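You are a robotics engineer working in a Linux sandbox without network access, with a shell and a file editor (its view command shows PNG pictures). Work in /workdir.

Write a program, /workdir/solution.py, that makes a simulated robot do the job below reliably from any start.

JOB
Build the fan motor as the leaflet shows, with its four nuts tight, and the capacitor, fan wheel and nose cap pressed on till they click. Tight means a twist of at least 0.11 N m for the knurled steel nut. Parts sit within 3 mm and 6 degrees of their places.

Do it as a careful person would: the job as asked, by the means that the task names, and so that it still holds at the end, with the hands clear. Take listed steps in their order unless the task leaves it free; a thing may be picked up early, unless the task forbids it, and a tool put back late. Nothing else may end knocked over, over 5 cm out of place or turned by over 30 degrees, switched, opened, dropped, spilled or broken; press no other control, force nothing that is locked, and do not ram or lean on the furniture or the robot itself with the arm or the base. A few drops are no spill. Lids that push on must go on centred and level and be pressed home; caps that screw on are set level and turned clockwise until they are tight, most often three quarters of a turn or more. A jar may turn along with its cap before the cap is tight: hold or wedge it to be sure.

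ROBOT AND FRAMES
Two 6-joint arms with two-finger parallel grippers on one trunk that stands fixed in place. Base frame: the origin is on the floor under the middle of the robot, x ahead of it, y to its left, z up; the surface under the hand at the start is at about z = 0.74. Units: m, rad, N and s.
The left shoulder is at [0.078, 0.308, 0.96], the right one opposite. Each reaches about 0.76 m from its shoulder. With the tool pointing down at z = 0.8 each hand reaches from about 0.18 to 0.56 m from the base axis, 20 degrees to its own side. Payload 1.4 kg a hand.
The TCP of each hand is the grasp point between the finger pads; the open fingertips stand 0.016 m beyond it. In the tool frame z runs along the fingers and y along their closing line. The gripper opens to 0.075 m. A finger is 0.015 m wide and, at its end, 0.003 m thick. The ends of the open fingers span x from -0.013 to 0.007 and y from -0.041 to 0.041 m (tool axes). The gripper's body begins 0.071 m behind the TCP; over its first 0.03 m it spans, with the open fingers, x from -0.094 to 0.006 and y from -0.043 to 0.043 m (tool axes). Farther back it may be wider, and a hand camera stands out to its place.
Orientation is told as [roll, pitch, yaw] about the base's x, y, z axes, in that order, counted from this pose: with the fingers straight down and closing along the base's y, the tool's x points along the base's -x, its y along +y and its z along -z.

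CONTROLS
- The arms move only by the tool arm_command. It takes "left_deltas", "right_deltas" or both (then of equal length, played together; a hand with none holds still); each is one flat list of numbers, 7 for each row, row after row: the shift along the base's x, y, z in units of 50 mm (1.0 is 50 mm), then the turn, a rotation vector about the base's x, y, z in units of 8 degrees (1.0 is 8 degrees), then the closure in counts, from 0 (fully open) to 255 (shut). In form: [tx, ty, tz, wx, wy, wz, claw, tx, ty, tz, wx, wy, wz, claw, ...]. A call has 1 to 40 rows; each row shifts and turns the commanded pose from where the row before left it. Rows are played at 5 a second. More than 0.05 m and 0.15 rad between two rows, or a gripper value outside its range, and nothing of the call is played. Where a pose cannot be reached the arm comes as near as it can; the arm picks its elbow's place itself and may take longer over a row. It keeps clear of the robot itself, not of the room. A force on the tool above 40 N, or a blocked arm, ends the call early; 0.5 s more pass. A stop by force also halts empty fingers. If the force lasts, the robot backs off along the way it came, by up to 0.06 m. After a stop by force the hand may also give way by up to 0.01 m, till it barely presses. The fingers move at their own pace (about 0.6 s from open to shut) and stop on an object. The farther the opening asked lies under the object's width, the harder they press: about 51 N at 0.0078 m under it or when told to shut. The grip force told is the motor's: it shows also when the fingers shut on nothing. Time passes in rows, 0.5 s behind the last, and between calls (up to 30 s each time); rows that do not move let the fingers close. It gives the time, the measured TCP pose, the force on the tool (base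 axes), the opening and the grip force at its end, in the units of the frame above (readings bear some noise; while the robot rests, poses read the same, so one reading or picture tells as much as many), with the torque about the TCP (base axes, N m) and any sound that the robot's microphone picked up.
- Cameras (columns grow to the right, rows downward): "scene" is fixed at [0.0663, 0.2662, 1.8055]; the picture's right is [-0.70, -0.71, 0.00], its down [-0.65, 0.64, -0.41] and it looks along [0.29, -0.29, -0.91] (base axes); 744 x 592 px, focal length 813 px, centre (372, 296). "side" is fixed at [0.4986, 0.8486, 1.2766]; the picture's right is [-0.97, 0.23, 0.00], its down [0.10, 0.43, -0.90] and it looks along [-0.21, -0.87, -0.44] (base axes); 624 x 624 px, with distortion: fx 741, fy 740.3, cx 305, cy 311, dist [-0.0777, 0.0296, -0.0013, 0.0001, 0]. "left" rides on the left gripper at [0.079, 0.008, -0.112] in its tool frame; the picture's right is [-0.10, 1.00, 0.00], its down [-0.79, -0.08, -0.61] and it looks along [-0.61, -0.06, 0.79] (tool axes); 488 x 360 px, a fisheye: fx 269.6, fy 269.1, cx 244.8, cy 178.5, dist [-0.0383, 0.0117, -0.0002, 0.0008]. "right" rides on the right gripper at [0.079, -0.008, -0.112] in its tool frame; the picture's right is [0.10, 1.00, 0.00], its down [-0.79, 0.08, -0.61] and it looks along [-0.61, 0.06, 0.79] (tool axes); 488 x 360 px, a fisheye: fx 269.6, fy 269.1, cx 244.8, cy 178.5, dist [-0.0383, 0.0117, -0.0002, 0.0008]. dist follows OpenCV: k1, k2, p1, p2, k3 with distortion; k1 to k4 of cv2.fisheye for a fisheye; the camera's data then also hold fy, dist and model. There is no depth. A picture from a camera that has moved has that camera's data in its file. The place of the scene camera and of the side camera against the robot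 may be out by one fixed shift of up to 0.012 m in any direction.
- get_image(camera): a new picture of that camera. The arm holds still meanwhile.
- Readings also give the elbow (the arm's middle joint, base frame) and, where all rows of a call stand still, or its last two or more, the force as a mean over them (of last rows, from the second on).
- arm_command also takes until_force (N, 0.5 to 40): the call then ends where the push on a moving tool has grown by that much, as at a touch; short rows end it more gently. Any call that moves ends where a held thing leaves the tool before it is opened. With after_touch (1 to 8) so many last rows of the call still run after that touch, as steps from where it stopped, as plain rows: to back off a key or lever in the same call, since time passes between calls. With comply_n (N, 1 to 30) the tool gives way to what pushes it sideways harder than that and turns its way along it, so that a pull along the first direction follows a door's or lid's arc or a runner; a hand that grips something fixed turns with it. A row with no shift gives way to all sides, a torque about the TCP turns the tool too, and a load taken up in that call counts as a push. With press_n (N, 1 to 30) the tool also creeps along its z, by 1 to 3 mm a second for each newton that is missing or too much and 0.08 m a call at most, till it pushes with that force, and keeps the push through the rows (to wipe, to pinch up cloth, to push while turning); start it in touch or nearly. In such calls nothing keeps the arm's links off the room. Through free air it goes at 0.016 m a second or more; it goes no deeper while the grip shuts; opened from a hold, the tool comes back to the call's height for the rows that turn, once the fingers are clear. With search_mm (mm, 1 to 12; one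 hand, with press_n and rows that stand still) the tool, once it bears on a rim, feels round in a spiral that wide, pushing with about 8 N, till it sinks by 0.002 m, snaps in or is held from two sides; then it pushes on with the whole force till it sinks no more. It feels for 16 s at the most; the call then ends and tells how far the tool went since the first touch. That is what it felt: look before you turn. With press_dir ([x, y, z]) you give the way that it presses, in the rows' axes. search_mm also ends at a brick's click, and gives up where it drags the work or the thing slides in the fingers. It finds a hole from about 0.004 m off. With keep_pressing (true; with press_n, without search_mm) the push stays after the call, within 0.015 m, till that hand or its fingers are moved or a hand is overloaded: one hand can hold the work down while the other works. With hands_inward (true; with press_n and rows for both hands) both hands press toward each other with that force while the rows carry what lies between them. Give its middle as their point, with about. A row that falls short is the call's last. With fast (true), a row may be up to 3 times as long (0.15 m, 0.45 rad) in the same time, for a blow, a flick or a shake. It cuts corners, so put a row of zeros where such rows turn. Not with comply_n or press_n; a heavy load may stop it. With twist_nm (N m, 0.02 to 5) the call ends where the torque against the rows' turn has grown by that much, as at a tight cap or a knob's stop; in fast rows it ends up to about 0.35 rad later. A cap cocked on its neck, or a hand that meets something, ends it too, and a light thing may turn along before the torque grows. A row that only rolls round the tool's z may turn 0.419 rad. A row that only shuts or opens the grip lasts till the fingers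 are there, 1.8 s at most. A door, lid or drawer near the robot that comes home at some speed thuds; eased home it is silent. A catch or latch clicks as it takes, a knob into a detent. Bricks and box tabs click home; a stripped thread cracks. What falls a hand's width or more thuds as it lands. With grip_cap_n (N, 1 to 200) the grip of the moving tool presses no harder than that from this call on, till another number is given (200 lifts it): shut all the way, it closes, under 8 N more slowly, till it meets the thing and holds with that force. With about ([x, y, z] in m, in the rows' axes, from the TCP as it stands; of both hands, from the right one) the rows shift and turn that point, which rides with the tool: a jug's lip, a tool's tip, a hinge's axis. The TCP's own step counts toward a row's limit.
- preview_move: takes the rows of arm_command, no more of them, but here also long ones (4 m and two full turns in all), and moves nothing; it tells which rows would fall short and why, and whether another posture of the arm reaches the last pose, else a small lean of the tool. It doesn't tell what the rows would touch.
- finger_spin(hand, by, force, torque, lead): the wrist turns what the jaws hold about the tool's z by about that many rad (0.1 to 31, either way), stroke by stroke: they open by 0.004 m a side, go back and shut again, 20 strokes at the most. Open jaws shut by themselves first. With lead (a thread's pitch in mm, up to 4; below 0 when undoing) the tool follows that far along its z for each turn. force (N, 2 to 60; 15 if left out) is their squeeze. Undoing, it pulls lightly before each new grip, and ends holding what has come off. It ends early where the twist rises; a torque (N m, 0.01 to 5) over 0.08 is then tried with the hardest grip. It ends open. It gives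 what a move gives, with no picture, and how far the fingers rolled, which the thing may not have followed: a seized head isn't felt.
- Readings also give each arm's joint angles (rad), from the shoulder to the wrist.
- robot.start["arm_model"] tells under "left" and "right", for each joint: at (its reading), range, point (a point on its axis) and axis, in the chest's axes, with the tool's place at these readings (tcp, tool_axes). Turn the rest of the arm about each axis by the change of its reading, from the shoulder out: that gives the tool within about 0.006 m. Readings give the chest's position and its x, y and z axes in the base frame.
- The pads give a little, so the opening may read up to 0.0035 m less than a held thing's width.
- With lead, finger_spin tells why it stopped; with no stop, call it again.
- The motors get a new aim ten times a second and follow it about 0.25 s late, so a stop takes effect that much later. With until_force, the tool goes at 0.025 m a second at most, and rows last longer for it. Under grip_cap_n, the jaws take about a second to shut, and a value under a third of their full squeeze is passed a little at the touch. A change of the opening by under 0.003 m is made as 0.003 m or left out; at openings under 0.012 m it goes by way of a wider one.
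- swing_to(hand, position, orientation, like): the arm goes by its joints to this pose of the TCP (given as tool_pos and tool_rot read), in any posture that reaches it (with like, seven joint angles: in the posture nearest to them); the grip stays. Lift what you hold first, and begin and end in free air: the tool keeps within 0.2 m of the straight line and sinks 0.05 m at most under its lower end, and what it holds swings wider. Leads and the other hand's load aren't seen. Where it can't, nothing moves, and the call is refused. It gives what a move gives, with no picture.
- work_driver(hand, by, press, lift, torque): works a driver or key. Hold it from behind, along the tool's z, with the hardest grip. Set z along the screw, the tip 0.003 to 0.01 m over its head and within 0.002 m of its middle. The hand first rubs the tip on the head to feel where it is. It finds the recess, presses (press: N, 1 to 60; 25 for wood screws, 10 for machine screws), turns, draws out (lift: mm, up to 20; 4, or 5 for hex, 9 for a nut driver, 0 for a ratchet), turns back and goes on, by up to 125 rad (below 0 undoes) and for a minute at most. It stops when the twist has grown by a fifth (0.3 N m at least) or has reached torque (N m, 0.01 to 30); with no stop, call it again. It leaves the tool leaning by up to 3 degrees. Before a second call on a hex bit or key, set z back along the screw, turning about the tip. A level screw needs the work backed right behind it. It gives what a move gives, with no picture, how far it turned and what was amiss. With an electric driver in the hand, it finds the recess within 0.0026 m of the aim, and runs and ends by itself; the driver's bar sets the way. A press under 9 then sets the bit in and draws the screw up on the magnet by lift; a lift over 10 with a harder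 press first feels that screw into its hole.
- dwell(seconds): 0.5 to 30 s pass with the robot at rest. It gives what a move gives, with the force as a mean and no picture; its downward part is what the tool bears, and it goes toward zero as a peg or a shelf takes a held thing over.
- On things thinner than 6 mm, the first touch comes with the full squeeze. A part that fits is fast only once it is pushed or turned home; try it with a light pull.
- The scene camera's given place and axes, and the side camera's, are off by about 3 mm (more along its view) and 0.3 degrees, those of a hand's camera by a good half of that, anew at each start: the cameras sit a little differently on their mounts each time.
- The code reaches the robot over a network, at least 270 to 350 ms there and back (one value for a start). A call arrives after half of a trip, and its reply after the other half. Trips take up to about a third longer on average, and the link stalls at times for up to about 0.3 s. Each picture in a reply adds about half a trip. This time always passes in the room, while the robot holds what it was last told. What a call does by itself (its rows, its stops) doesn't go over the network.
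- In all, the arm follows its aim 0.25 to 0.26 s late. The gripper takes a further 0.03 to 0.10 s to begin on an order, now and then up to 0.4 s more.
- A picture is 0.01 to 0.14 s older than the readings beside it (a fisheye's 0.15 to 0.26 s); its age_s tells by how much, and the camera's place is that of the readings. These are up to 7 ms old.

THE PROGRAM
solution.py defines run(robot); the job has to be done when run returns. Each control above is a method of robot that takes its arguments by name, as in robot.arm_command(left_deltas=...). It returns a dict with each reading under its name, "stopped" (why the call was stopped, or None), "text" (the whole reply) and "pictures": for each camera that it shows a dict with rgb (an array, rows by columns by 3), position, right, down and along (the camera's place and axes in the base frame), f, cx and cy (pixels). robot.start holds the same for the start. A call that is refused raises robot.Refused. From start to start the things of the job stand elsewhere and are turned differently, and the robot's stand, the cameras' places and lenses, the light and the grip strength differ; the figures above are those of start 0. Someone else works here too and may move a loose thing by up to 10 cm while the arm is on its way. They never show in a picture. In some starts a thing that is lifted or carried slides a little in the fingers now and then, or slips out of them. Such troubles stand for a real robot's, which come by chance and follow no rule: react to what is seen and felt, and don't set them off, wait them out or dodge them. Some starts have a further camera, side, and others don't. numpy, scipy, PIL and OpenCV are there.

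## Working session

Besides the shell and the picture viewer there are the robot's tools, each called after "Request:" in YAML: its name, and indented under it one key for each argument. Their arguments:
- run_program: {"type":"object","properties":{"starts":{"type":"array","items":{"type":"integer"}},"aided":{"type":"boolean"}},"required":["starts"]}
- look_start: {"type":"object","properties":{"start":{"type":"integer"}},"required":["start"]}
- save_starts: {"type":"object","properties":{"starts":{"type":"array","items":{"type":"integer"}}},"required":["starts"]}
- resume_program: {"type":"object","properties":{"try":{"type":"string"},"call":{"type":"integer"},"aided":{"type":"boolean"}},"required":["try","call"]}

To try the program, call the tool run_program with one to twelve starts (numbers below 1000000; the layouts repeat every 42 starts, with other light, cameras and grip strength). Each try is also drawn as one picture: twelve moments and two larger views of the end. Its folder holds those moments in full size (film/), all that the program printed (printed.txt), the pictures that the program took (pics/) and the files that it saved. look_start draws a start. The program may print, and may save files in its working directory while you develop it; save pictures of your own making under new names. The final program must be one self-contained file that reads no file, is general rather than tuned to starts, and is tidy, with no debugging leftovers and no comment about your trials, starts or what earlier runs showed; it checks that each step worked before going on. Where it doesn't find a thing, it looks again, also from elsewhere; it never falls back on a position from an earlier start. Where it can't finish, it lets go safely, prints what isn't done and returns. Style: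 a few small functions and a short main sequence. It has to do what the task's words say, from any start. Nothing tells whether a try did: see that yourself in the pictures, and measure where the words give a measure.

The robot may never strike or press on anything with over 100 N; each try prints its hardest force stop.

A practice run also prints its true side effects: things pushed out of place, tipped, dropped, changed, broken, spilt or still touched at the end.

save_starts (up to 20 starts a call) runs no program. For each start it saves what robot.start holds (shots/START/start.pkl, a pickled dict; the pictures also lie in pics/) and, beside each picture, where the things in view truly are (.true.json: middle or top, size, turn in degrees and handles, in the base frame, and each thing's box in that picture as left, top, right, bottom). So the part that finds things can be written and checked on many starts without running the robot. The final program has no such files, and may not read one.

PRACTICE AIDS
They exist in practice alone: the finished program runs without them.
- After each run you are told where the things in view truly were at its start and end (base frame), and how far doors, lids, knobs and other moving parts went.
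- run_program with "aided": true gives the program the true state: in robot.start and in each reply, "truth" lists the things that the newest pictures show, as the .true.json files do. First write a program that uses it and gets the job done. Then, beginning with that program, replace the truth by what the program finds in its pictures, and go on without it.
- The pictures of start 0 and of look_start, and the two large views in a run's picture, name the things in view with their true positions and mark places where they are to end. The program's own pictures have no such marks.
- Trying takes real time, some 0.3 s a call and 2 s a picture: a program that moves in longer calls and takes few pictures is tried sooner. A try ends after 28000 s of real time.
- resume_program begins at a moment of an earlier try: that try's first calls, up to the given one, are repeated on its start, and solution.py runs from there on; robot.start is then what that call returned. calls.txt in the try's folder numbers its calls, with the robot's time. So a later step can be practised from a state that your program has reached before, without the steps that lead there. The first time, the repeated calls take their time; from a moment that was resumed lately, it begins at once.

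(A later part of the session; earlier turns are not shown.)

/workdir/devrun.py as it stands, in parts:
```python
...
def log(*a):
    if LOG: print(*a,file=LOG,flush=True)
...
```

Request:
run_program:
  starts: [0,1,2,3,4,5,8,9,10,11,12,13]

```text
start 0: the program ran to its end; ended at 200 s after 84 calls; force stops 0; side effects: fan run is still touched; picture: runs/031_start0/film.png
truly, at the start (base frame, m): bronze bush middle [0.39, 0.113, 0.759], turned -14.0 degrees; oil felt ring middle [0.429, 0.13, 0.762], turned -90.0 degrees; wound motor core middle [0.461, 0.219, 0.769], turned -161.0 degrees; motor rotor middle [0.268, 0.05, 0.813], turned -2.0 degrees; red shaft collar middle [0.534, 0.065, 0.757], turned -142.0 degrees; black stud sleeve middle [0.376, 0.287, 0.76], turned 177.0 degrees; black stud sleeve middle [0.388, 0.188, 0.76], turned 121.0 degrees; black stud sleeve middle [0.528, 0.22, 0.76], turned -109.0 degrees; black stud sleeve middle [0.345, -0.114, 0.76], turned 4.0 degrees; bearing plate middle [0.499, -0.18, 0.769], turned -90.0 degrees; knurled steel nut middle [0.439, -0.163, 0.758], turned -180.0 degrees; knurled steel nut middle [0.338, -0.192, 0.758], turned -153.0 degrees; knurled steel nut middle [0.339, -0.277, 0.758], turned -167.0 degrees; knurled steel nut middle [0.345, -0.323, 0.758], turned 122.0 degrees; black run capacitor middle [0.262, -0.001, 0.758], turned -169.0 degrees; teal fan wheel middle [0.455, -0.332, 0.77], turned 81.0 degrees
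truly, at the end (base frame, m): bronze bush middle [0.439, -0.01, 0.769], turned -44.0 degrees; oil felt ring middle [0.429, 0.13, 0.762], turned -90.0 degrees; wound motor core middle [0.461, 0.219, 0.769], turned -161.0 degrees; motor rotor middle [0.268, 0.05, 0.813], turned -2.0 degrees; red shaft collar middle [0.534, 0.065, 0.757], turned -142.0 degrees; black stud sleeve middle [0.376, 0.287, 0.76], turned 177.0 degrees; black stud sleeve middle [0.388, 0.188, 0.76], turned 121.0 degrees; black stud sleeve middle [0.528, 0.22, 0.76], turned -109.0 degrees; black stud sleeve middle [0.345, -0.114, 0.76], turned 4.0 degrees; bearing plate middle [0.499, -0.18, 0.769], turned -90.0 degrees; knurled steel nut middle [0.439, -0.163, 0.758], turned -180.0 degrees; knurled steel nut middle [0.338, -0.192, 0.758], turned -153.0 degrees; knurled steel nut middle [0.339, -0.277, 0.758], turned -167.0 degrees; knurled steel nut middle [0.345, -0.323, 0.758], turned 122.0 degrees; black run capacitor middle [0.385, -0.002, 0.966], turned -150.0 degrees; teal fan wheel middle [0.455, -0.332, 0.77], turned 81.0 degrees
trying again: the left arm fell short
trying again: there is no free way
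FAILED 01capacitor RuntimeError('too many troubles')

start 1: the program ran to its end; ended at 1353 s after 504 calls; force stops 0; side effects: fan wheel is still touched; picture: runs/031_start1/film.png
truly, at the start (base frame, m): bronze bush middle [0.495, -0.03, 0.759], turned 127.0 degrees; oil felt ring middle [0.379, 0.03, 0.762], turned -90.0 degrees; wound motor core middle [0.424, 0.113, 0.769], turned -105.0 degrees; motor rotor middle [0.28, -0.075, 0.813], turned -10.0 degrees; red shaft collar middle [0.307, -0.02, 0.757], turned -138.0 degrees; black stud sleeve middle [0.205, 0.277, 0.76], turned -148.0 degrees; black stud sleeve middle [0.263, 0.054, 0.76], turned -124.0 degrees; black stud sleeve middle [0.314, 0.081, 0.76], turned 70.0 degrees; black stud sleeve middle [0.486, 0.131, 0.76], turned 77.0 degrees; bearing plate middle [0.449, -0.28, 0.769], turned -90.0 degrees; knurled steel nut middle [0.217, -0.231, 0.758], turned 123.0 degrees; knurled steel nut middle [0.184, -0.344, 0.747], turned 32.0 degrees; knurled steel nut middle [0.238, -0.434, 0.758], turned -88.0 degrees; knurled steel nut middle [0.239, -0.406, 0.758], turned -90.0 degrees; black run capacitor middle [0.387, -0.28, 0.758], turned 6.0 degrees; teal fan wheel middle [0.374, -0.459, 0.766], turned -80.0 degrees
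truly, at the end (base frame, m): bronze bush middle [0.261, -0.478, 0.776], turned -123.0 degrees; oil felt ring middle [0.26, -0.48, 0.779], turned -3.0 degrees; wound motor core middle [0.385, -0.103, 0.769], turned -91.0 degrees; motor rotor middle [0.385, -0.089, 0.809], turned -20.0 degrees; red shaft collar middle [0.365, -0.07, 0.785], turned 32.0 degrees; black stud sleeve middle [0.205, 0.277, 0.76], turned -148.0 degrees; black stud sleeve middle [0.362, -0.052, 0.766], turned 61.0 degrees; black stud sleeve middle [0.427, -0.146, 0.757], turned -168.0 degrees; black stud sleeve middle [0.411, -0.079, 0.787], turned -15.0 degrees; bearing plate middle [0.379, -0.167, 0.779], turned -99.0 degrees; knurled steel nut middle [0.217, -0.231, 0.758], turned 123.0 degrees; knurled steel nut middle [0.184, -0.344, 0.747], turned 32.0 degrees; knurled steel nut middle [0.238, -0.433, 0.759], turned -88.0 degrees; knurled steel nut middle [0.418, -0.164, 0.758], turned -114.0 degrees; black run capacitor middle [0.387, -0.28, 0.758], turned -47.0 degrees; teal fan wheel middle [0.389, -0.117, 0.869], turned -90.0 degrees
trying again: no hand can take the capacitor to its place
trying again: no hand can take the capacitor to its place
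FAILED 01capacitor RuntimeError('too many troubles')
trying again: the right arm fell short
trying again: the sleeve is not where it was
trying again: no hand can take the sleeve to its place
trying again: no hand can take the sleeve to its place
FAILED 09sleeve RuntimeError('too many troubles')
trying again: the nut is not where it was
trying again: a nut came off its stud
FAILED 11nut RuntimeError('too many troubles')
trying again: a nut came off its stud
trying again: no hand can take the nut to its place
FAILED 12nut RuntimeError('too many troubles')
trying again: no hand can take the nut to its place
trying again: no hand can take the nut to its place
FAILED 13nut RuntimeError('too many troubles')
trying again: no hand can take the nut to its place
trying again: no hand can take the nut to its place
FAILED 14nut RuntimeError('too many troubles')
FAILED 15wheel RuntimeError('out of real time')

start 2: the program ran to its end; ended at 393 s after 142 calls; force stops 0; side effects: fan bracket is still touched; picture: runs/031_start2/film.png
truly, at the start (base frame, m): bronze bush middle [0.441, 0.049, 0.759], turned -19.0 degrees; oil felt ring middle [0.479, 0.08, 0.762], turned -90.0 degrees; wound motor core middle [0.512, 0.166, 0.769], turned -4.0 degrees; motor rotor middle [0.401, 0.157, 0.813], turned 2.0 degrees; red shaft collar middle [0.594, -0.074, 0.757], turned -117.0 degrees; black stud sleeve middle [0.481, 0.309, 0.76], turned -167.0 degrees; black stud sleeve middle [0.413, 0.206, 0.76], turned 37.0 degrees; black stud sleeve middle [0.372, -0.074, 0.76], turned 51.0 degrees; black stud sleeve middle [0.398, 0.112, 0.76], turned -173.0 degrees; bearing plate middle [0.549, -0.23, 0.769], turned -90.0 degrees; knurled steel nut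 middle [0.48, -0.204, 0.758], turned -148.0 degrees; knurled steel nut middle [0.31, -0.236, 0.758], turned -32.0 degrees; knurled steel nut middle [0.393, -0.311, 0.758], turned -52.0 degrees; knurled steel nut middle [0.399, -0.465, 0.758], turned 58.0 degrees; black run capacitor middle [0.297, -0.051, 0.758], turned -176.0 degrees; teal fan wheel middle [0.501, -0.434, 0.766], turned 91.0 degrees
truly, at the end (base frame, m): bronze bush middle [0.545, 0.164, 0.804], turned 19.0 degrees; oil felt ring middle [0.546, 0.164, 0.807], turned -100.0 degrees; wound motor core middle [0.512, 0.166, 0.769], turned -5.0 degrees; motor rotor middle [0.325, 0.182, 0.768], turned 74.0 degrees; red shaft collar middle [0.594, -0.074, 0.757], turned -117.0 degrees; black stud sleeve middle [0.481, 0.309, 0.76], turned -167.0 degrees; black stud sleeve middle [0.413, 0.206, 0.76], turned 37.0 degrees; black stud sleeve middle [0.372, -0.074, 0.76], turned 51.0 degrees; black stud sleeve middle [0.398, 0.112, 0.76], turned -173.0 degrees; bearing plate middle [0.549, -0.23, 0.769], turned -90.0 degrees; knurled steel nut middle [0.48, -0.204, 0.758], turned -148.0 degrees; knurled steel nut middle [0.31, -0.236, 0.758], turned -32.0 degrees; knurled steel nut middle [0.393, -0.311, 0.758], turned -52.0 degrees; knurled steel nut middle [0.399, -0.465, 0.758], turned 58.0 degrees; black run capacitor middle [0.297, -0.051, 0.758], turned -176.0 degrees; teal fan wheel middle [0.501, -0.434, 0.765], turned 91.0 degrees
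trying again: no hand can take the capacitor to its place
trying again: no hand can take the capacitor to its place
FAILED 01capacitor RuntimeError('too many troubles')
trying again: the left arm stopped in row 1 (left hand): the held thing left the tool; the commanded pose is now the measured one
trying again: the core is not where it was
trying again: the left arm fell short
FAILED 03core RuntimeError('too many troubles')

start 3: the program ran to its end; ended at 149 s after 54 calls; force stops 0; side effects: none; picture: runs/031_start3/film.png
truly, at the start (base frame, m): bronze bush middle [0.633, 0.025, 0.759], turned 67.0 degrees; oil felt ring middle [0.529, 0.13, 0.762], turned -90.0 degrees; wound motor core middle [0.591, 0.264, 0.769], turned -112.0 degrees; motor rotor middle [0.509, 0.203, 0.813], turned -118.0 degrees; red shaft collar middle [0.556, 0.07, 0.757], turned -30.0 degrees; black stud sleeve middle [0.386, 0.374, 0.76], turned -173.0 degrees; black stud sleeve middle [0.441, 0.222, 0.76], turned -13.0 degrees; black stud sleeve middle [0.388, 0.059, 0.76], turned 111.0 degrees; black stud sleeve middle [0.418, -0.007, 0.76], turned 113.0 degrees; bearing plate middle [0.599, -0.18, 0.769], turned -90.0 degrees; knurled steel nut middle [0.357, 0.01, 0.758], turned 99.0 degrees; knurled steel nut middle [0.489, -0.231, 0.758], turned -116.0 degrees; knurled steel nut middle [0.415, -0.34, 0.758], turned 95.0 degrees; knurled steel nut middle [0.484, -0.439, 0.747], turned -90.0 degrees; black run capacitor middle [0.424, -0.17, 0.758], turned 7.0 degrees; teal fan wheel middle [0.549, -0.327, 0.77], turned -90.0 degrees
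truly, at the end (base frame, m): bronze bush middle [0.637, 0.023, 0.759], turned 66.0 degrees; oil felt ring middle [0.529, 0.13, 0.762], turned -90.0 degrees; wound motor core middle [0.591, 0.264, 0.769], turned -112.0 degrees; motor rotor middle [0.509, 0.203, 0.813], turned -118.0 degrees; red shaft collar middle [0.556, 0.07, 0.757], turned -30.0 degrees; black stud sleeve middle [0.386, 0.374, 0.76], turned -173.0 degrees; black stud sleeve middle [0.441, 0.222, 0.76], turned -13.0 degrees; black stud sleeve middle [0.388, 0.059, 0.76], turned 111.0 degrees; black stud sleeve middle [0.418, -0.007, 0.76], turned 113.0 degrees; bearing plate middle [0.599, -0.18, 0.769], turned -90.0 degrees; knurled steel nut middle [0.357, 0.01, 0.758], turned 99.0 degrees; knurled steel nut middle [0.489, -0.231, 0.758], turned -116.0 degrees; knurled steel nut middle [0.415, -0.34, 0.758], turned 95.0 degrees; knurled steel nut middle [0.484, -0.439, 0.747], turned -90.0 degrees; black run capacitor middle [0.424, -0.17, 0.758], turned 7.0 degrees; teal fan wheel middle [0.549, -0.327, 0.77], turned -90.0 degrees
trying again: there is no free way
trying again: there is no free way
FAILED 00bush RuntimeError('too many troubles')

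start 4: the program ran to its end; ended at 383 s after 154 calls; force stops 0; side effects: fan bracket is still touched; picture: runs/031_start4/film.png
truly, at the start (base frame, m): bronze bush middle [0.469, 0.039, 0.759], turned 84.0 degrees; oil felt ring middle [0.479, 0.08, 0.762], turned -90.0 degrees; wound motor core middle [0.56, 0.209, 0.769], turned 63.0 degrees; motor rotor middle [0.335, -0.047, 0.813], turned 97.0 degrees; red shaft collar middle [0.529, 0.085, 0.757], turned 110.0 degrees; black stud sleeve middle [0.378, 0.235, 0.76], turned 44.0 degrees; black stud sleeve middle [0.405, 0.159, 0.76], turned 28.0 degrees; black stud sleeve middle [0.413, 0.118, 0.76], turned -152.0 degrees; black stud sleeve middle [0.356, -0.133, 0.76], turned 89.0 degrees; bearing plate middle [0.549, -0.23, 0.769], turned -90.0 degrees; knurled steel nut middle [0.295, -0.188, 0.758], turned -33.0 degrees; knurled steel nut middle [0.303, -0.319, 0.758], turned 39.0 degrees; knurled steel nut middle [0.563, -0.349, 0.758], turned 35.0 degrees; knurled steel nut middle [0.427, -0.445, 0.758], turned 173.0 degrees; black run capacitor middle [0.449, -0.215, 0.769], turned -90.0 degrees; teal fan wheel middle [0.453, -0.354, 0.765], turned 91.0 degrees
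truly, at the end (base frame, m): bronze bush middle [0.556, 0.206, 0.806], turned 164.0 degrees; oil felt ring middle [0.557, 0.206, 0.808], turned 25.0 degrees; wound motor core middle [0.56, 0.21, 0.769], turned 63.0 degrees; motor rotor middle [0.335, -0.047, 0.813], turned 97.0 degrees; red shaft collar middle [0.529, 0.085, 0.757], turned 110.0 degrees; black stud sleeve middle [0.378, 0.235, 0.76], turned 44.0 degrees; black stud sleeve middle [0.405, 0.159, 0.76], turned 28.0 degrees; black stud sleeve middle [0.413, 0.118, 0.76], turned -152.0 degrees; black stud sleeve middle [0.356, -0.133, 0.76], turned 89.0 degrees; bearing plate middle [0.549, -0.23, 0.769], turned -90.0 degrees; knurled steel nut middle [0.295, -0.188, 0.758], turned -33.0 degrees; knurled steel nut middle [0.303, -0.319, 0.758], turned 39.0 degrees; knurled steel nut middle [0.563, -0.349, 0.758], turned 35.0 degrees; knurled steel nut middle [0.427, -0.445, 0.758], turned 173.0 degrees; black run capacitor middle [0.622, 0.221, 0.815], turned 14.0 degrees; teal fan wheel middle [0.453, -0.354, 0.765], turned 91.0 degrees
trying again: the core is not where it was
trying again: the core is not where it was
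FAILED 03core RuntimeError('too many troubles')

start 5: the program ran to its end; ended at 409 s after 171 calls; force stops 0; side effects: fan bracket tipped; fan bracket is still touched; picture: runs/031_start5/film.png
truly, at the start (base frame, m): bronze bush middle [0.406, -0.066, 0.759], turned -104.0 degrees; oil felt ring middle [0.479, -0.02, 0.762], turned -90.0 degrees; wound motor core middle [0.565, 0.108, 0.769], turned -135.0 degrees; motor rotor middle [0.344, -0.103, 0.813], turned 77.0 degrees; red shaft collar middle [0.58, -0.009, 0.757], turned 179.0 degrees; black stud sleeve middle [0.452, 0.157, 0.76], turned -80.0 degrees; black stud sleeve middle [0.463, 0.026, 0.76], turned 20.0 degrees; black stud sleeve middle [0.396, 0.08, 0.76], turned -36.0 degrees; black stud sleeve middle [0.352, 0.033, 0.76], turned 11.0 degrees; bearing plate middle [0.549, -0.33, 0.769], turned -90.0 degrees; knurled steel nut middle [0.305, -0.271, 0.758], turned 39.0 degrees; knurled steel nut middle [0.316, -0.422, 0.758], turned -4.0 degrees; knurled steel nut middle [0.367, -0.553, 0.758], turned -125.0 degrees; knurled steel nut middle [0.37, -0.486, 0.758], turned 64.0 degrees; black run capacitor middle [0.313, -0.223, 0.758], turned 105.0 degrees; teal fan wheel middle [0.499, -0.478, 0.77], turned -90.0 degrees
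truly, at the end (base frame, m): bronze bush middle [0.566, 0.102, 0.759], turned 119.0 degrees; oil felt ring middle [0.569, 0.115, 0.766], turned -168.0 degrees; wound motor core middle [0.572, 0.108, 0.769], turned -137.0 degrees; motor rotor middle [0.344, -0.103, 0.813], turned 77.0 degrees; red shaft collar middle [0.58, -0.009, 0.757], turned 179.0 degrees; black stud sleeve middle [0.452, 0.157, 0.76], turned -80.0 degrees; black stud sleeve middle [0.463, 0.026, 0.76], turned 20.0 degrees; black stud sleeve middle [0.396, 0.08, 0.76], turned -36.0 degrees; black stud sleeve middle [0.352, 0.033, 0.76], turned 11.0 degrees; bearing plate middle [0.549, -0.33, 0.769], turned -90.0 degrees; knurled steel nut middle [0.305, -0.271, 0.758], turned 39.0 degrees; knurled steel nut middle [0.316, -0.422, 0.758], turned -4.0 degrees; knurled steel nut middle [0.367, -0.553, 0.758], turned -125.0 degrees; knurled steel nut middle [0.37, -0.486, 0.758], turned 64.0 degrees; black run capacitor middle [0.522, 0.15, 0.798], turned -3.0 degrees; teal fan wheel middle [0.499, -0.477, 0.77], turned -90.0 degrees
trying again: the right arm fell short
trying again: the right arm fell short
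FAILED 03core RuntimeError('too many troubles')

start 8: the program ran to its end; ended at 405 s after 169 calls; force stops 2, the hardest at 40 N; side effects: fan stator is still touched; picture: runs/031_start8/film.png
truly, at the start (base frame, m): bronze bush middle [0.4, 0.05, 0.759], turned -10.0 degrees; oil felt ring middle [0.479, 0.03, 0.762], turned -90.0 degrees; wound motor core middle [0.534, 0.14, 0.769], turned -90.0 degrees; motor rotor middle [0.357, -0.033, 0.813], turned -158.0 degrees; red shaft collar middle [0.579, -0.027, 0.757], turned -147.0 degrees; black stud sleeve middle [0.421, 0.236, 0.76], turned 81.0 degrees; black stud sleeve middle [0.46, 0.091, 0.76], turned -136.0 degrees; black stud sleeve middle [0.446, 0.165, 0.76], turned 61.0 degrees; black stud sleeve middle [0.547, 0.078, 0.76], turned -139.0 degrees; bearing plate middle [0.549, -0.28, 0.769], turned -90.0 degrees; knurled steel nut middle [0.298, -0.143, 0.758], turned -10.0 degrees; knurled steel nut middle [0.28, -0.462, 0.747], turned -168.0 degrees; knurled steel nut middle [0.368, -0.39, 0.758], turned -176.0 degrees; knurled steel nut middle [0.38, -0.514, 0.758], turned 4.0 degrees; black run capacitor middle [0.343, -0.272, 0.758], turned 59.0 degrees; teal fan wheel middle [0.497, -0.438, 0.77], turned 26.0 degrees
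truly, at the end (base frame, m): bronze bush middle [0.489, -0.109, 0.769], turned -9.0 degrees; oil felt ring middle [0.489, -0.109, 0.772], turned -90.0 degrees; wound motor core middle [0.434, -0.046, 0.786], turned -91.0 degrees; motor rotor middle [0.357, -0.033, 0.813], turned -158.0 degrees; red shaft collar middle [0.579, -0.027, 0.757], turned -147.0 degrees; black stud sleeve middle [0.421, 0.236, 0.76], turned 81.0 degrees; black stud sleeve middle [0.46, 0.091, 0.76], turned -136.0 degrees; black stud sleeve middle [0.446, 0.165, 0.76], turned 61.0 degrees; black stud sleeve middle [0.547, 0.078, 0.76], turned -139.0 degrees; bearing plate middle [0.549, -0.28, 0.769], turned -90.0 degrees; knurled steel nut middle [0.298, -0.143, 0.758], turned -10.0 degrees; knurled steel nut middle [0.28, -0.462, 0.747], turned -168.0 degrees; knurled steel nut middle [0.368, -0.39, 0.758], turned -176.0 degrees; knurled steel nut middle [0.38, -0.514, 0.758], turned 4.0 degrees; black run capacitor middle [0.49, -0.177, 0.78], turned 90.0 degrees; teal fan wheel middle [0.497, -0.438, 0.77], turned 26.0 degrees
trying again: the left arm stopped in row 23 (left hand): the force on the tool passed its limit at 40 N (the readings are from after the stop); the commanded pose is now the measured one
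trying again: the left arm stopped in row 8 (left hand): the force on the tool passed its limit at 40 N (the readings are from after the stop); the commanded pose is now the measured one
FAILED 03core RuntimeError('too many troubles')

start 9: the program ran to its end; ended at 262 s after 97 calls; force stops 0; side effects: fan bracket is still touched; picture: runs/031_start9/film.png
truly, at the start (base frame, m): bronze bush middle [0.474, -0.094, 0.759], turned -76.0 degrees; oil felt ring middle [0.529, 0.08, 0.762], turned -90.0 degrees; wound motor core middle [0.584, 0.19, 0.769], turned -90.0 degrees; motor rotor middle [0.398, 0.013, 0.813], turned -6.0 degrees; red shaft collar middle [0.455, 0.105, 0.757], turned 81.0 degrees; black stud sleeve middle [0.427, 0.27, 0.76], turned 57.0 degrees; black stud sleeve middle [0.424, -0.121, 0.76], turned 7.0 degrees; black stud sleeve middle [0.395, -0.168, 0.76], turned -9.0 degrees; black stud sleeve middle [0.492, 0.122, 0.76], turned -62.0 degrees; bearing plate middle [0.599, -0.23, 0.769], turned -90.0 degrees; knurled steel nut middle [0.355, 0.04, 0.758], turned -65.0 degrees; knurled steel nut middle [0.531, -0.278, 0.758], turned -4.0 degrees; knurled steel nut middle [0.396, -0.447, 0.758], turned -179.0 degrees; knurled steel nut middle [0.441, -0.43, 0.758], turned -159.0 degrees; black run capacitor middle [0.517, -0.181, 0.758], turned -67.0 degrees; teal fan wheel middle [0.549, -0.378, 0.77], turned -90.0 degrees
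truly, at the end (base frame, m): bronze bush middle [0.267, 0.425, 0.957], turned 44.0 degrees; oil felt ring middle [0.269, 0.426, 0.959], turned -23.0 degrees; wound motor core middle [0.584, 0.19, 0.769], turned -90.0 degrees; motor rotor middle [0.398, 0.013, 0.813], turned -6.0 degrees; red shaft collar middle [0.455, 0.105, 0.757], turned 81.0 degrees; black stud sleeve middle [0.427, 0.27, 0.76], turned 57.0 degrees; black stud sleeve middle [0.424, -0.121, 0.76], turned 6.0 degrees; black stud sleeve middle [0.395, -0.168, 0.76], turned -10.0 degrees; black stud sleeve middle [0.492, 0.122, 0.76], turned -62.0 degrees; bearing plate middle [0.599, -0.23, 0.769], turned -90.0 degrees; knurled steel nut middle [0.355, 0.04, 0.758], turned -65.0 degrees; knurled steel nut middle [0.531, -0.278, 0.758], turned -5.0 degrees; knurled steel nut middle [0.396, -0.447, 0.758], turned -180.0 degrees; knurled steel nut middle [0.441, -0.43, 0.758], turned -159.0 degrees; black run capacitor middle [0.517, -0.181, 0.758], turned -17.0 degrees; teal fan wheel middle [0.549, -0.378, 0.77], turned -90.0 degrees
trying again: no hand can take the capacitor to its place
trying again: no hand can take the capacitor to its place
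FAILED 01capacitor RuntimeError('too many troubles')
trying again: the core is not where it was
trying again: the core is not where it was
FAILED 03core RuntimeError('too many troubles')

start 10: the program ran to its end; ended at 291 s after 130 calls; force stops 0; side effects: fan bracket tipped; fan bracket is still touched; fan bush does not stay where it was left; fan felt does not stay where it was left; picture: runs/031_start10/film.png
truly, at the start (base frame, m): bronze bush middle [0.447, -0.107, 0.759], turned -137.0 degrees; oil felt ring middle [0.529, 0.08, 0.762], turned -90.0 degrees; wound motor core middle [0.625, 0.197, 0.769], turned 151.0 degrees; motor rotor middle [0.373, 0.128, 0.813], turned -63.0 degrees; red shaft collar middle [0.457, -0.056, 0.757], turned 128.0 degrees; black stud sleeve middle [0.544, 0.252, 0.76], turned -163.0 degrees; black stud sleeve middle [0.432, 0.208, 0.76], turned -89.0 degrees; black stud sleeve middle [0.37, 0.031, 0.76], turned 106.0 degrees; black stud sleeve middle [0.419, 0.102, 0.76], turned 5.0 degrees; bearing plate middle [0.599, -0.23, 0.769], turned -90.0 degrees; knurled steel nut middle [0.438, -0.215, 0.758], turned -144.0 degrees; knurled steel nut middle [0.486, -0.278, 0.758], turned -137.0 degrees; knurled steel nut middle [0.534, -0.484, 0.747], turned 152.0 degrees; knurled steel nut middle [0.405, -0.434, 0.758], turned 26.0 degrees; black run capacitor middle [0.499, -0.215, 0.769], turned -90.0 degrees; teal fan wheel middle [0.549, -0.377, 0.77], turned -90.0 degrees
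truly, at the end (base frame, m): bronze bush middle [0.234, 0.43, 0.971], turned -51.0 degrees; oil felt ring middle [0.237, 0.431, 0.973], turned -28.0 degrees; wound motor core middle [0.625, 0.197, 0.769], turned 151.0 degrees; motor rotor middle [0.373, 0.128, 0.813], turned -63.0 degrees; red shaft collar middle [0.457, -0.056, 0.757], turned 128.0 degrees; black stud sleeve middle [0.544, 0.252, 0.76], turned -163.0 degrees; black stud sleeve middle [0.432, 0.208, 0.76], turned -89.0 degrees; black stud sleeve middle [0.37, 0.031, 0.76], turned 106.0 degrees; black stud sleeve middle [0.419, 0.102, 0.76], turned 5.0 degrees; bearing plate middle [0.599, -0.23, 0.769], turned -90.0 degrees; knurled steel nut middle [0.438, -0.215, 0.758], turned -144.0 degrees; knurled steel nut middle [0.486, -0.278, 0.758], turned -137.0 degrees; knurled steel nut middle [0.534, -0.484, 0.747], turned 152.0 degrees; knurled steel nut middle [0.405, -0.434, 0.758], turned 26.0 degrees; black run capacitor middle [0.294, 0.405, 0.949], turned -28.0 degrees; teal fan wheel middle [0.549, -0.377, 0.77], turned -90.0 degrees
trying again: the core is not where it was
trying again: the core is not where it was
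FAILED 03core RuntimeError('too many troubles')

start 11: the program ran to its end; ended at 583 s after 227 calls; force stops 0; side effects: fan bracket is still touched; fan run does not stay where it was left; picture: runs/031_start11/film.png
truly, at the start (base frame, m): bronze bush middle [0.581, -0.182, 0.759], turned 141.0 degrees; oil felt ring middle [0.479, -0.02, 0.762], turned -90.0 degrees; wound motor core middle [0.497, 0.113, 0.769], turned -67.0 degrees; motor rotor middle [0.38, 0.02, 0.813], turned -168.0 degrees; red shaft collar middle [0.468, -0.06, 0.757], turned 60.0 degrees; black stud sleeve middle [0.39, 0.225, 0.76], turned -43.0 degrees; black stud sleeve middle [0.358, 0.114, 0.76], turned -37.0 degrees; black stud sleeve middle [0.352, -0.081, 0.76], turned -76.0 degrees; black stud sleeve middle [0.46, 0.04, 0.76], turned 94.0 degrees; bearing plate middle [0.549, -0.33, 0.769], turned -90.0 degrees; knurled steel nut middle [0.299, -0.092, 0.758], turned 89.0 degrees; knurled steel nut middle [0.587, -0.401, 0.758], turned -87.0 degrees; knurled steel nut middle [0.326, -0.505, 0.758], turned 9.0 degrees; knurled steel nut middle [0.328, -0.433, 0.758], turned -136.0 degrees; black run capacitor middle [0.303, -0.196, 0.758], turned 145.0 degrees; teal fan wheel middle [0.496, -0.499, 0.768], turned 91.0 degrees
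truly, at the end (base frame, m): bronze bush middle [0.513, 0.094, 0.806], turned 156.0 degrees; oil felt ring middle [0.514, 0.093, 0.809], turned -114.0 degrees; wound motor core middle [0.498, 0.111, 0.771], turned -67.0 degrees; motor rotor middle [0.329, -0.026, 0.768], turned 127.0 degrees; red shaft collar middle [0.468, -0.06, 0.757], turned 60.0 degrees; black stud sleeve middle [0.39, 0.225, 0.76], turned -43.0 degrees; black stud sleeve middle [0.358, 0.114, 0.76], turned -37.0 degrees; black stud sleeve middle [0.352, -0.081, 0.76], turned -76.0 degrees; black stud sleeve middle [0.46, 0.04, 0.76], turned 94.0 degrees; bearing plate middle [0.549, -0.33, 0.769], turned -90.0 degrees; knurled steel nut middle [0.299, -0.092, 0.758], turned 89.0 degrees; knurled steel nut middle [0.587, -0.401, 0.758], turned -87.0 degrees; knurled steel nut middle [0.326, -0.505, 0.758], turned 9.0 degrees; knurled steel nut middle [0.328, -0.433, 0.758], turned -136.0 degrees; black run capacitor middle [0.483, 0.033, 0.811], turned 64.0 degrees; teal fan wheel middle [0.496, -0.499, 0.768], turned 91.0 degrees
trying again: the bronze bush is not where it was
trying again: there is no free way
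trying again: the core is not where it was
trying again: the core is not where it was
FAILED 03core RuntimeError('too many troubles')

start 12: the program ran to its end; ended at 408 s after 165 calls; force stops 0; side effects: fan bracket is still touched; picture: runs/031_start12/film.png
truly, at the start (base frame, m): bronze bush middle [0.641, 0.106, 0.759], turned -165.0 degrees; oil felt ring middle [0.529, 0.08, 0.762], turned -90.0 degrees; wound motor core middle [0.597, 0.219, 0.769], turned -112.0 degrees; motor rotor middle [0.418, 0.121, 0.813], turned 31.0 degrees; red shaft collar middle [0.628, 0.048, 0.757], turned 66.0 degrees; black stud sleeve middle [0.554, 0.301, 0.76], turned 28.0 degrees; black stud sleeve middle [0.382, 0.017, 0.76], turned 20.0 degrees; black stud sleeve middle [0.433, -0.038, 0.76], turned 35.0 degrees; black stud sleeve middle [0.419, 0.025, 0.76], turned 18.0 degrees; bearing plate middle [0.599, -0.23, 0.769], turned -90.0 degrees; knurled steel nut middle [0.35, -0.141, 0.758], turned 51.0 degrees; knurled steel nut middle [0.35, -0.284, 0.758], turned -62.0 degrees; knurled steel nut middle [0.374, -0.338, 0.758], turned 79.0 degrees; knurled steel nut middle [0.443, -0.451, 0.758], turned 141.0 degrees; black run capacitor middle [0.499, -0.215, 0.769], turned -90.0 degrees; teal fan wheel middle [0.554, -0.442, 0.764], turned 86.0 degrees
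truly, at the end (base frame, m): bronze bush middle [0.608, 0.219, 0.805], turned -160.0 degrees; oil felt ring middle [0.609, 0.219, 0.808], turned -84.0 degrees; wound motor core middle [0.597, 0.219, 0.769], turned -113.0 degrees; motor rotor middle [0.16, 0.081, 0.062], turned 29.0 degrees; red shaft collar middle [0.628, 0.048, 0.757], turned 66.0 degrees; black stud sleeve middle [0.554, 0.301, 0.76], turned 28.0 degrees; black stud sleeve middle [0.382, 0.017, 0.76], turned 20.0 degrees; black stud sleeve middle [0.433, -0.038, 0.76], turned 35.0 degrees; black stud sleeve middle [0.419, 0.025, 0.76], turned 18.0 degrees; bearing plate middle [0.599, -0.23, 0.769], turned -90.0 degrees; knurled steel nut middle [0.35, -0.141, 0.758], turned 51.0 degrees; knurled steel nut middle [0.35, -0.284, 0.758], turned -62.0 degrees; knurled steel nut middle [0.374, -0.338, 0.758], turned 79.0 degrees; knurled steel nut middle [0.443, -0.451, 0.758], turned 141.0 degrees; black run capacitor middle [0.66, 0.176, 0.816], turned -40.0 degrees; teal fan wheel middle [0.555, -0.442, 0.764], turned 86.0 degrees
trying again: the bronze bush is not where it was
trying again: the core is not where it was
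trying again: the core is not where it was
FAILED 03core RuntimeError('too many troubles')

start 13: the program ran to its end; ended at 617 s after 246 calls; force stops 0; side effects: fan bracket is still touched; picture: runs/031_start13/film.png
truly, at the start (base frame, m): bronze bush middle [0.633, 0.058, 0.759], turned -146.0 degrees; oil felt ring middle [0.529, 0.08, 0.762], turned -90.0 degrees; wound motor core middle [0.585, 0.181, 0.769], turned 56.0 degrees; motor rotor middle [0.416, 0.011, 0.813], turned -114.0 degrees; red shaft collar middle [0.441, -0.05, 0.757], turned -60.0 degrees; black stud sleeve middle [0.407, 0.312, 0.76], turned -141.0 degrees; black stud sleeve middle [0.373, 0.063, 0.76], turned 30.0 degrees; black stud sleeve middle [0.58, 0.112, 0.76], turned -14.0 degrees; black stud sleeve middle [0.436, 0.159, 0.76], turned 1.0 degrees; bearing plate middle [0.599, -0.23, 0.769], turned -90.0 degrees; knurled steel nut middle [0.336, -0.093, 0.747], turned 96.0 degrees; knurled steel nut middle [0.422, -0.278, 0.758], turned 104.0 degrees; knurled steel nut middle [0.486, -0.487, 0.747], turned 138.0 degrees; knurled steel nut middle [0.378, -0.485, 0.747], turned -147.0 degrees; black run capacitor middle [0.459, -0.219, 0.758], turned 9.0 degrees; teal fan wheel middle [0.549, -0.378, 0.77], turned -90.0 degrees
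truly, at the end (base frame, m): bronze bush middle [0.584, 0.194, 0.805], turned -86.0 degrees; oil felt ring middle [0.584, 0.194, 0.808], turned -39.0 degrees; wound motor core middle [0.585, 0.181, 0.769], turned 56.0 degrees; motor rotor middle [0.338, -0.031, 0.758], turned -36.0 degrees; red shaft collar middle [0.441, -0.05, 0.757], turned -60.0 degrees; black stud sleeve middle [0.407, 0.312, 0.76], turned -141.0 degrees; black stud sleeve middle [0.373, 0.063, 0.76], turned 30.0 degrees; black stud sleeve middle [0.58, 0.112, 0.76], turned -14.0 degrees; black stud sleeve middle [0.436, 0.159, 0.76], turned 1.0 degrees; bearing plate middle [0.599, -0.23, 0.769], turned -90.0 degrees; knurled steel nut middle [0.336, -0.093, 0.747], turned 96.0 degrees; knurled steel nut middle [0.422, -0.278, 0.758], turned 104.0 degrees; knurled steel nut middle [0.486, -0.487, 0.747], turned 138.0 degrees; knurled steel nut middle [0.378, -0.485, 0.747], turned -147.0 degrees; black run capacitor middle [0.651, 0.198, 0.815], turned -176.0 degrees; teal fan wheel middle [0.549, -0.378, 0.77], turned -90.0 degrees
trying again: the core is not where it was
trying again: the core is not where it was
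FAILED 03core RuntimeError('too many troubles')
```

```bash
cd /workdir; for s in 4 10; do sed -n '/===== 02ring/,/===== 03/p' runs/031_start$s/log.txt | cut -c1-220; done; grep -h "MOVE.*felt" runs/031_start*/log.txt | cut -c1-220
```

```text
===== 02ring
MOVE seat 13.6 felt ring at [-10.0, 140.0, 10.0] tilt 0 yaw 1 left head -43 lean 40 q [-0.4, 0.6, 0.4, -0.2, -0.2, 0.3] -> left head -44 lean 39 q [-0.7, 0.8, -0.1, 0.1, -0.0, 0.1] 
   cross ends [12.5 20. ] way 20.0 top 0.247
   cross ends [20.  17.9] way 17.9 top 0.245
   look q 0.43 n 631 [3.4, -2.8, -2.8, -0.3, -0.4, -0.2]
  refit felt ring q 0.65 n 90 [-0.1, 1.3, 0.1, -0.1, 0.0, -0.3]
   look q 0.41 n 542 [-0.1, -0.9, -0.2, -0.2, -0.1, -0.1]
  refit felt ring q 0.52 n 92 [0.9, -0.7, 0.1, -0.0, -0.0, -0.5]
  gap 27.8 force 5.8
   look q 0.41 n 545 [-0.7, -1.3, 0.0, -0.2, -0.1, -0.2]
  refit felt ring q 0.51 n 78 [0.1, -0.2, 1.1, -0.5, -0.5, 0.0]
  hold off plan [-0.6, 0.0, -0.1, -0.1, -0.4, -0.1]
   look q 0.46 n 662 [0.5, 0.7, -0.4, 0.0, -0.2, 0.1]
  watch firm 0.54 n 79 [-0.1, -0.1, 0.1, 0.2, 0.2, -0.0] slid 0.52 [-1.2, 1.1, 0.6, 0.9, 0.9, -0.2]
   cross ends [20.  14.8] way 14.7 top 0.165
   look q 0.39 n 1098 [-0.4, 2.8, -0.0, 0.1, 0.1, 0.1]
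   motor q 0.44 n 733 [0.0, 0.0, 0.0, -0.0, -0.0, 0.0] [-0.1, 0.1, -0.0, 0.0, 0.0, 0.1]
  watch firm 0.52 n 78 [-0.1, -0.1, 0.0, 0.3, 0.1, -0.0] slid 0.51 [-0.8, 0.7, 0.4, 0.8, 0.7, 0.0]
   look q 0.34 n 1078 [0.1, 1.7, 0.4, 0.1, 0.1, 0.2]
   motor q 0.36 n 779 [0.5, -0.5, 0.0, 0.0, 0.0, 0.0] [-0.1, 0.1, -0.0, 0.0, 0.0, 0.1]
  watch firm 0.59 n 61 [0.0, -0.0, 0.1, 0.1, 0.1, -0.0] slid 0.53 [-0.6, 0.6, 0.4, 0.4, 0.3, 0.0]
   look q 0.34 n 1049 [-0.2, 1.2, 0.5, 0.1, 0.2, 0.0]
   motor q 0.35 n 748 [0.1, -0.1, 0.0, -0.0, 0.0, -0.0] [0.3, -0.4, 0.0, 0.0, 0.0, 0.1]
  watch firm 0.53 n 59 [-0.1, -0.0, -0.1, 0.0, 0.1, -0.0] slid 0.55 [-0.7, 0.6, 0.2, 0.3, 0.4, -0.2]
  hover [0. 0.] [0.1, -0.6, 10.7, -0.1, 0.1, -0.1]
  sink to 3.0 [0.8, -1.1, 4.4, -0.5, -0.2, -0.2] [-0.4  0.7  2.2]
  sink to 3.0 [0.7, -1.3, 4.4, -0.3, -0.3, -0.0] [ 1.6  0.8 -0.1]
   look q 0.34 n 1019 [-1.2, 0.1, 0.2, 0.2, 0.1, -0.0]
   motor q 0.35 n 735 [0.1, -0.2, 0.0, -0.0, 0.0, 0.0] [0.5, -0.6, 0.0, 0.0, 0.0, 0.1]
  watch firm 0.49 n 52 [-0.0, -0.0, 0.0, -0.1, -0.0, -0.0] slid 0.50 [0.1, -0.1, -0.1, -0.3, -0.2, 0.0]
   look q 0.36 n 1204 [0.4, 1.0, 1.0, -0.1, -0.0, 0.0]
   motor q 0.41 n 839 [-0.1, 0.1, 0.0, -0.0, 0.0, -0.0] [0.6, -0.7, 0.0, 0.0, 0.0, 0.1]
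  seated q 0.64 n 61 [0.0, 0.1, -0.3, -0.1, -0.4, -0.1]
CHECKPOINT 02ring call 116 t 261.0 real 814 cpu 125
===== 03core
===== 02ring
MOVE seat 13.6 felt ring at [-10.0, 140.0, 10.0] tilt 0 yaw 0 left head -44 lean 40 q [-0.4, 0.8, 0.1, 0.0, -0.2, 0.3] -> left head -45 lean 39 q [-0.6, 1.0, -0.4, 0.3, -0.1, 0.1] 
   cross ends [ 9.5 20. ] way 19.6 top 0.250
   cross ends [20.  17.9] way 17.9 top 0.250
   look q 0.41 n 646 [3.4, -4.9, -2.1, -0.4, -0.2, -0.5]
  refit felt ring q 0.66 n 90 [-0.4, 1.7, -0.0, -0.0, 0.0, -0.7]
   look q 0.41 n 545 [-0.2, -0.6, -1.2, -0.2, -0.2, -0.1]
  refit felt ring q 0.54 n 92 [1.2, -1.1, 0.1, -0.0, 0.0, -0.4]
  gap 27.8 force 5.0
   look q 0.41 n 544 [0.2, -0.2, -0.2, -0.1, -0.2, 0.0]
  refit felt ring q 0.47 n 79 [0.1, -0.3, 1.5, -0.6, -0.6, 0.0]
  hold off plan [-1.4, -0.0, 0.4, 0.1, -0.8, 0.1]
   look q 0.45 n 665 [-0.2, -0.8, -0.1, -0.1, -0.2, -0.2]
  watch firm 0.42 n 79 [0.0, -0.0, 0.1, 0.0, 0.1, -0.0] slid 0.42 [-0.5, 0.6, 0.3, 0.3, 0.3, 0.0]
   cross ends [20.  14.2] way 14.1 top 0.165
   look q 0.40 n 1105 [-1.3, -0.2, 0.5, -0.0, 0.1, -0.1]
   motor q 0.46 n 755 [0.0, -0.0, 0.0, 0.0, 0.0, 0.1] [0.1, -0.2, -0.0, 0.0, 0.0, -0.1]
  watch firm 0.44 n 80 [0.1, 0.1, -0.1, 0.3, 0.3, -0.0] slid 0.45 [-0.4, 0.5, 0.0, 1.1, 1.0, 0.0]
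   look q 0.38 n 1077 [-0.0, 2.4, -0.4, 0.2, 0.3, 0.1]
   motor q 0.41 n 799 [0.1, -0.1, 0.0, -0.0, 0.0, 0.1] [0.1, -0.2, -0.0, 0.0, 0.0, -0.0]
  watch firm 0.42 n 65 [-0.0, -0.1, 0.1, -0.2, -0.1, -0.0] slid 0.42 [-1.1, 1.1, 0.8, -0.0, -0.0, -0.3]
   look q 0.35 n 1051 [0.4, 1.2, 0.3, 0.1, 0.1, 0.1]
   motor q 0.37 n 751 [0.0, -0.0, 0.0, -0.0, 0.0, 0.1] [0.2, -0.3, 0.0, 0.0, 0.0, 0.0]
  watch firm 0.36 n 65 [0.0, 0.0, 0.0, 0.2, 0.2, 0.0] slid 0.39 [-0.6, 0.7, -0.1, 2.2, 2.2, 0.9]
  hover [0. 0.] [-0.6, 0.4, 12.6, -0.0, 0.1, 0.0]
  sink to 3.0 [1.9, -0.8, 6.3, -0.3, -0.4, 0.1] [-0.8  0.3  4.2]
  rubbed      [3.3, -2.1, 5.3, -0.7, -0.4, 0.2] [ 1.7 -0.7  0.5]
  sink to 3.0 [0.9, -1.5, 2.7, -0.6, -0.2, 0.2] [ 2.9 -3.5  1. ]
   look q 0.34 n 1021 [-1.0, -0.0, 0.3, 0.1, 0.1, -0.1]
   motor q 0.36 n 738 [0.1, -0.1, 0.0, -0.0, 0.0, -0.0] [0.3, -0.3, 0.0, 0.0, 0.0, 0.1]
  watch firm 0.34 n 45 [-0.0, -0.0, 0.0, 0.1, 0.1, -0.0] slid 0.37 [-0.9, 0.8, 0.4, 0.6, 0.7, -0.0]
   look q 0.37 n 1207 [-0.7, -0.5, 0.6, -0.1, -0.0, -0.2]
   motor q 0.43 n 862 [-0.2, -0.3, 0.0, 0.0, -0.0, -0.1] [0.3, -0.4, 0.0, 0.0, 0.0, 0.0]
  seated q 0.64 n 63 [-0.2, -0.0, -0.6, -0.4, -0.3, -0.0]
CHECKPOINT 02ring call 117 t 252.3 real 817 cpu 122
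===== 03core
MOVE seat 10.4 felt ring at [-10.0, 140.0, 10.0] tilt 0 yaw 0 right head -45 lean -25 q [0.6, 1.1, -0.4, 1.0, 0.4, 1.3] -> right head -44 lean -25 q [0.3, 0.9, -0.1, 1.0, 0.4, 1.0] 
MOVE seat 13.6 felt ring at [-10.0, 140.0, 10.0] tilt 0 yaw 0 left head -44 lean 40 q [-0.4, 0.8, 0.1, 0.0, -0.2, 0.3] -> left head -45 lean 39 q [-0.6, 1.0, -0.4, 0.3, -0.1, 0.1] 
MOVE seat 13.8 felt ring at [-10.0, 140.0, 11.0] tilt 0 yaw 0 left head -45 lean 40 q [-0.6, 0.8, 0.1, 0.0, -0.1, 0.1] -> left head -45 lean 39 q [-0.8, 1.2, -0.8, 0.5, 0.0, -0.1] 
MOVE seat 13.9 felt ring at [-10.0, 140.0, 11.0] tilt 1 yaw 0 left head -44 lean 40 q [-0.6, 0.8, 0.1, 0.0, -0.1, 0.1] -> left head -45 lean 39 q [-0.8, 1.2, -0.7, 0.5, 0.0, -0.1] 
MOVE seat 13.3 felt ring at [-10.0, 140.0, 10.0] tilt 0 yaw 0 left head 0 lean 40 q [-0.5, 0.8, 0.1, 0.0, 0.3, -0.3] -> left head -44 lean 39 q [-0.6, 1.0, -0.4, 0.2, -0.1, 0.2] 
MOVE seat 13.6 felt ring at [-10.0, 140.0, 11.0] tilt 0 yaw 0 left head 0 lean 40 q [-0.5, 0.8, 0.1, 0.1, 0.3, -0.4] -> left head -45 lean 39 q [-0.6, 1.1, -0.5, 0.3, -0.1, 0.1] 
MOVE seat 13.6 felt ring at [-10.0, 140.0, 10.0] tilt 0 yaw 0 left head 0 lean 40 q [-0.5, 0.7, 0.4, -0.1, 0.3, -0.4] -> left head -45 lean 39 q [-0.7, 0.9, -0.1, 0.1, -0.1, 0.1] 
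MOVE seat 13.5 felt ring at [-10.0, 140.0, 11.0] tilt 0 yaw 1 left head 1 lean 40 q [-0.5, 0.7, 0.3, -0.0, 0.3, -0.4] -> left head -45 lean 39 q [-0.7, 0.9, -0.1, 0.1, -0.1, 0.1] 
MOVE seat 13.6 felt ring at [-10.0, 140.0, 10.0] tilt 0 yaw 1 left head -43 lean 40 q [-0.4, 0.6, 0.4, -0.2, -0.2, 0.3] -> left head -44 lean 39 q [-0.7, 0.8, -0.1, 0.1, -0.0, 0.1] 
MOVE seat 12.8 felt ring at [-10.0, 140.0, 10.0] tilt 1 yaw 0 right head 135 lean -25 q [0.8, 1.2, -0.6, 1.0, -0.4, -1.6] -> right head 134 lean -23 q [0.6, 0.8, 0.1, 0.6, -0.4, -1.8] 
MOVE seat 11.8 felt ring at [-10.0, 140.0, 10.0] tilt 0 yaw 0 right head 135 lean -25 q [0.9, 1.3, -0.9, 1.1, -0.4, -1.4] -> right head 135 lean -24 q [0.7, 0.8, -0.0, 0.6, -0.4, -1.7] 
MOVE seat 13.6 felt ring at [-10.0, 140.0, 10.0] tilt 0 yaw 0 left head -45 lean 40 q [-0.4, 0.7, 0.2, -0.1, -0.3, 0.2] -> left head -45 lean 39 q [-0.6, 0.9, -0.3, 0.1, -0.1, 0.0] 
```

View /workdir/runs/031_start4/s_02ring.jpg

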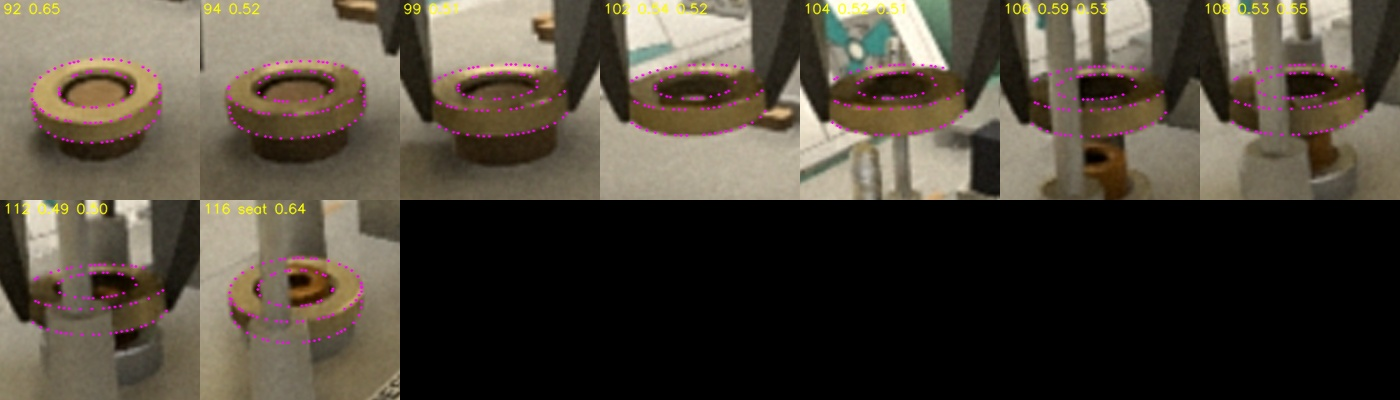

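```bash
cd /workdir && cat > sm.sh <<'E'
#!/bin/bash
# sm.sh run [from] [to] : overview
for d in $(ls -dv runs/$1_start*); do echo "#### $d"; sed -n "/===== ${2:-00}/,/===== ${3:-zz}/p" $d/log.txt | grep -E "^(=====|MOVE|TROUBLE|  HEARD|REFUSED|  again)" | sed -E 's/ q \[[^]]*\]//g; s/\.0([],])/\1/g' | cut -c1-${W:-170}; done
E
chmod +x sm.sh; ./sm.sh 031 01 02 | grep -v =====
```

```text
#### runs/031_start0
MOVE hand 11.1 capacitor at [-177, 12, 7] tilt 91 yaw 173 left head -96 lean 15 -> left head -150 lean -76 capacitor at [-53, 6, 151] tilt 8 yaw 119
MOVE seat 4.2 capacitor at [-54, 8, 151] tilt 8 yaw 120 right head 120 lean 15 -> right head 0 lean 23 
TROUBLE the left arm fell short call 78
TROUBLE there is no free way call 81
#### runs/031_start1
TROUBLE no hand can take the capacitor to its place call 55
TROUBLE no hand can take the capacitor to its place call 57
#### runs/031_start2
TROUBLE no hand can take the capacitor to its place call 54
TROUBLE no hand can take the capacitor to its place call 56
#### runs/031_start3
#### runs/031_start4
MOVE seat 1.3 capacitor at [-40, -155, 21] tilt 1 yaw -1 right head -1 lean 20 -> right head 0 lean 20 
  HEARD snap call 84
#### runs/031_start5
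MOVE mat 16.0 capacitor at [-179, -64, 7] tilt 87 yaw -69 right head 20 lean -20 -> right head -45 lean -17 capacitor at [-150, -40, 7] tilt 90 yaw -135
  again capacitor at [-151, -38, 8] tilt 84 yaw -134 q 0.63
MOVE hand 7.6 capacitor at [-151, -38, 8] tilt 84 yaw -134 left head -44 lean 25 -> left head 60 lean -59 capacitor at [-118, 157, 161] tilt 2 yaw -29
MOVE seat 4.3 capacitor at [-118, 159, 159] tilt 3 yaw -29 right head -29 lean 25 -> right head 0 lean 21 
  HEARD snap call 121
#### runs/031_start8
MOVE mat 16.5 capacitor at [-143, -163, 7] tilt 91 yaw 68 right head -21 lean -20 -> right head 90 lean -18 capacitor at [-150, -100, 7] tilt 90 yaw 180
  again capacitor at [-149, -101, 8] tilt 88 yaw -179 q 0.67
MOVE hand 7.6 capacitor at [-149, -101, 8] tilt 88 yaw -179 left head -89 lean 25 -> left head 60 lean -63 capacitor at [-95, 107, 152] tilt 2 yaw -29
MOVE seat 3.5 capacitor at [-96, 108, 150] tilt 2 yaw -30 right head -30 lean 20 -> right head 0 lean 17 
  HEARD snap call 119
#### runs/031_start9
TROUBLE no hand can take the capacitor to its place call 53
TROUBLE no hand can take the capacitor to its place call 55
#### runs/031_start10
MOVE seat 1.2 capacitor at [-40, -155, 21] tilt 0 yaw 0 right head 0 lean 20 -> right head 0 lean 19 
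  HEARD snap call 85
#### runs/031_start11
MOVE mat 17.1 capacitor at [-184, -34, 7] tilt 92 yaw 126 right head 36 lean -20 -> right head 90 lean -17 capacitor at [-150, 0, 7] tilt 90 yaw 180
  again capacitor at [-149, -1, 7] tilt 93 yaw 179 q 0.62
MOVE hand 8.0 capacitor at [-149, -1, 7] tilt 93 yaw 179 left head -90 lean 25 -> left head 60 lean -69 capacitor at [-188, 158, 150] tilt 8 yaw -29
MOVE seat 4.0 capacitor at [-191, 160, 147] tilt 8 yaw -30 right head -30 lean 10 -> right head 0 lean 18 
  HEARD snap call 130
#### runs/031_start12
MOVE seat 1.2 capacitor at [-40, -155, 21] tilt 0 yaw 0 right head 0 lean 20 -> right head 0 lean 20 
  HEARD snap call 95
#### runs/031_start13
MOVE mat 17.1 capacitor at [-83, -159, 7] tilt 87 yaw -96 right head -6 lean 20 -> right head 0 lean 22 capacitor at [-90, 140, 7] tilt 90 yaw -90
  again capacitor at [-95, 137, 6] tilt 89 yaw -90 q 0.66
MOVE hand 9.4 capacitor at [-95, 137, 6] tilt 89 yaw -90 left head 0 lean 25 -> left head 75 lean -64 capacitor at [-193, 62, 159] tilt 2 yaw -14
MOVE seat 3.3 capacitor at [-194, 62, 158] tilt 3 yaw -14 right head -14 lean 25 -> right head 0 lean 21 
  HEARD snap call 149
```

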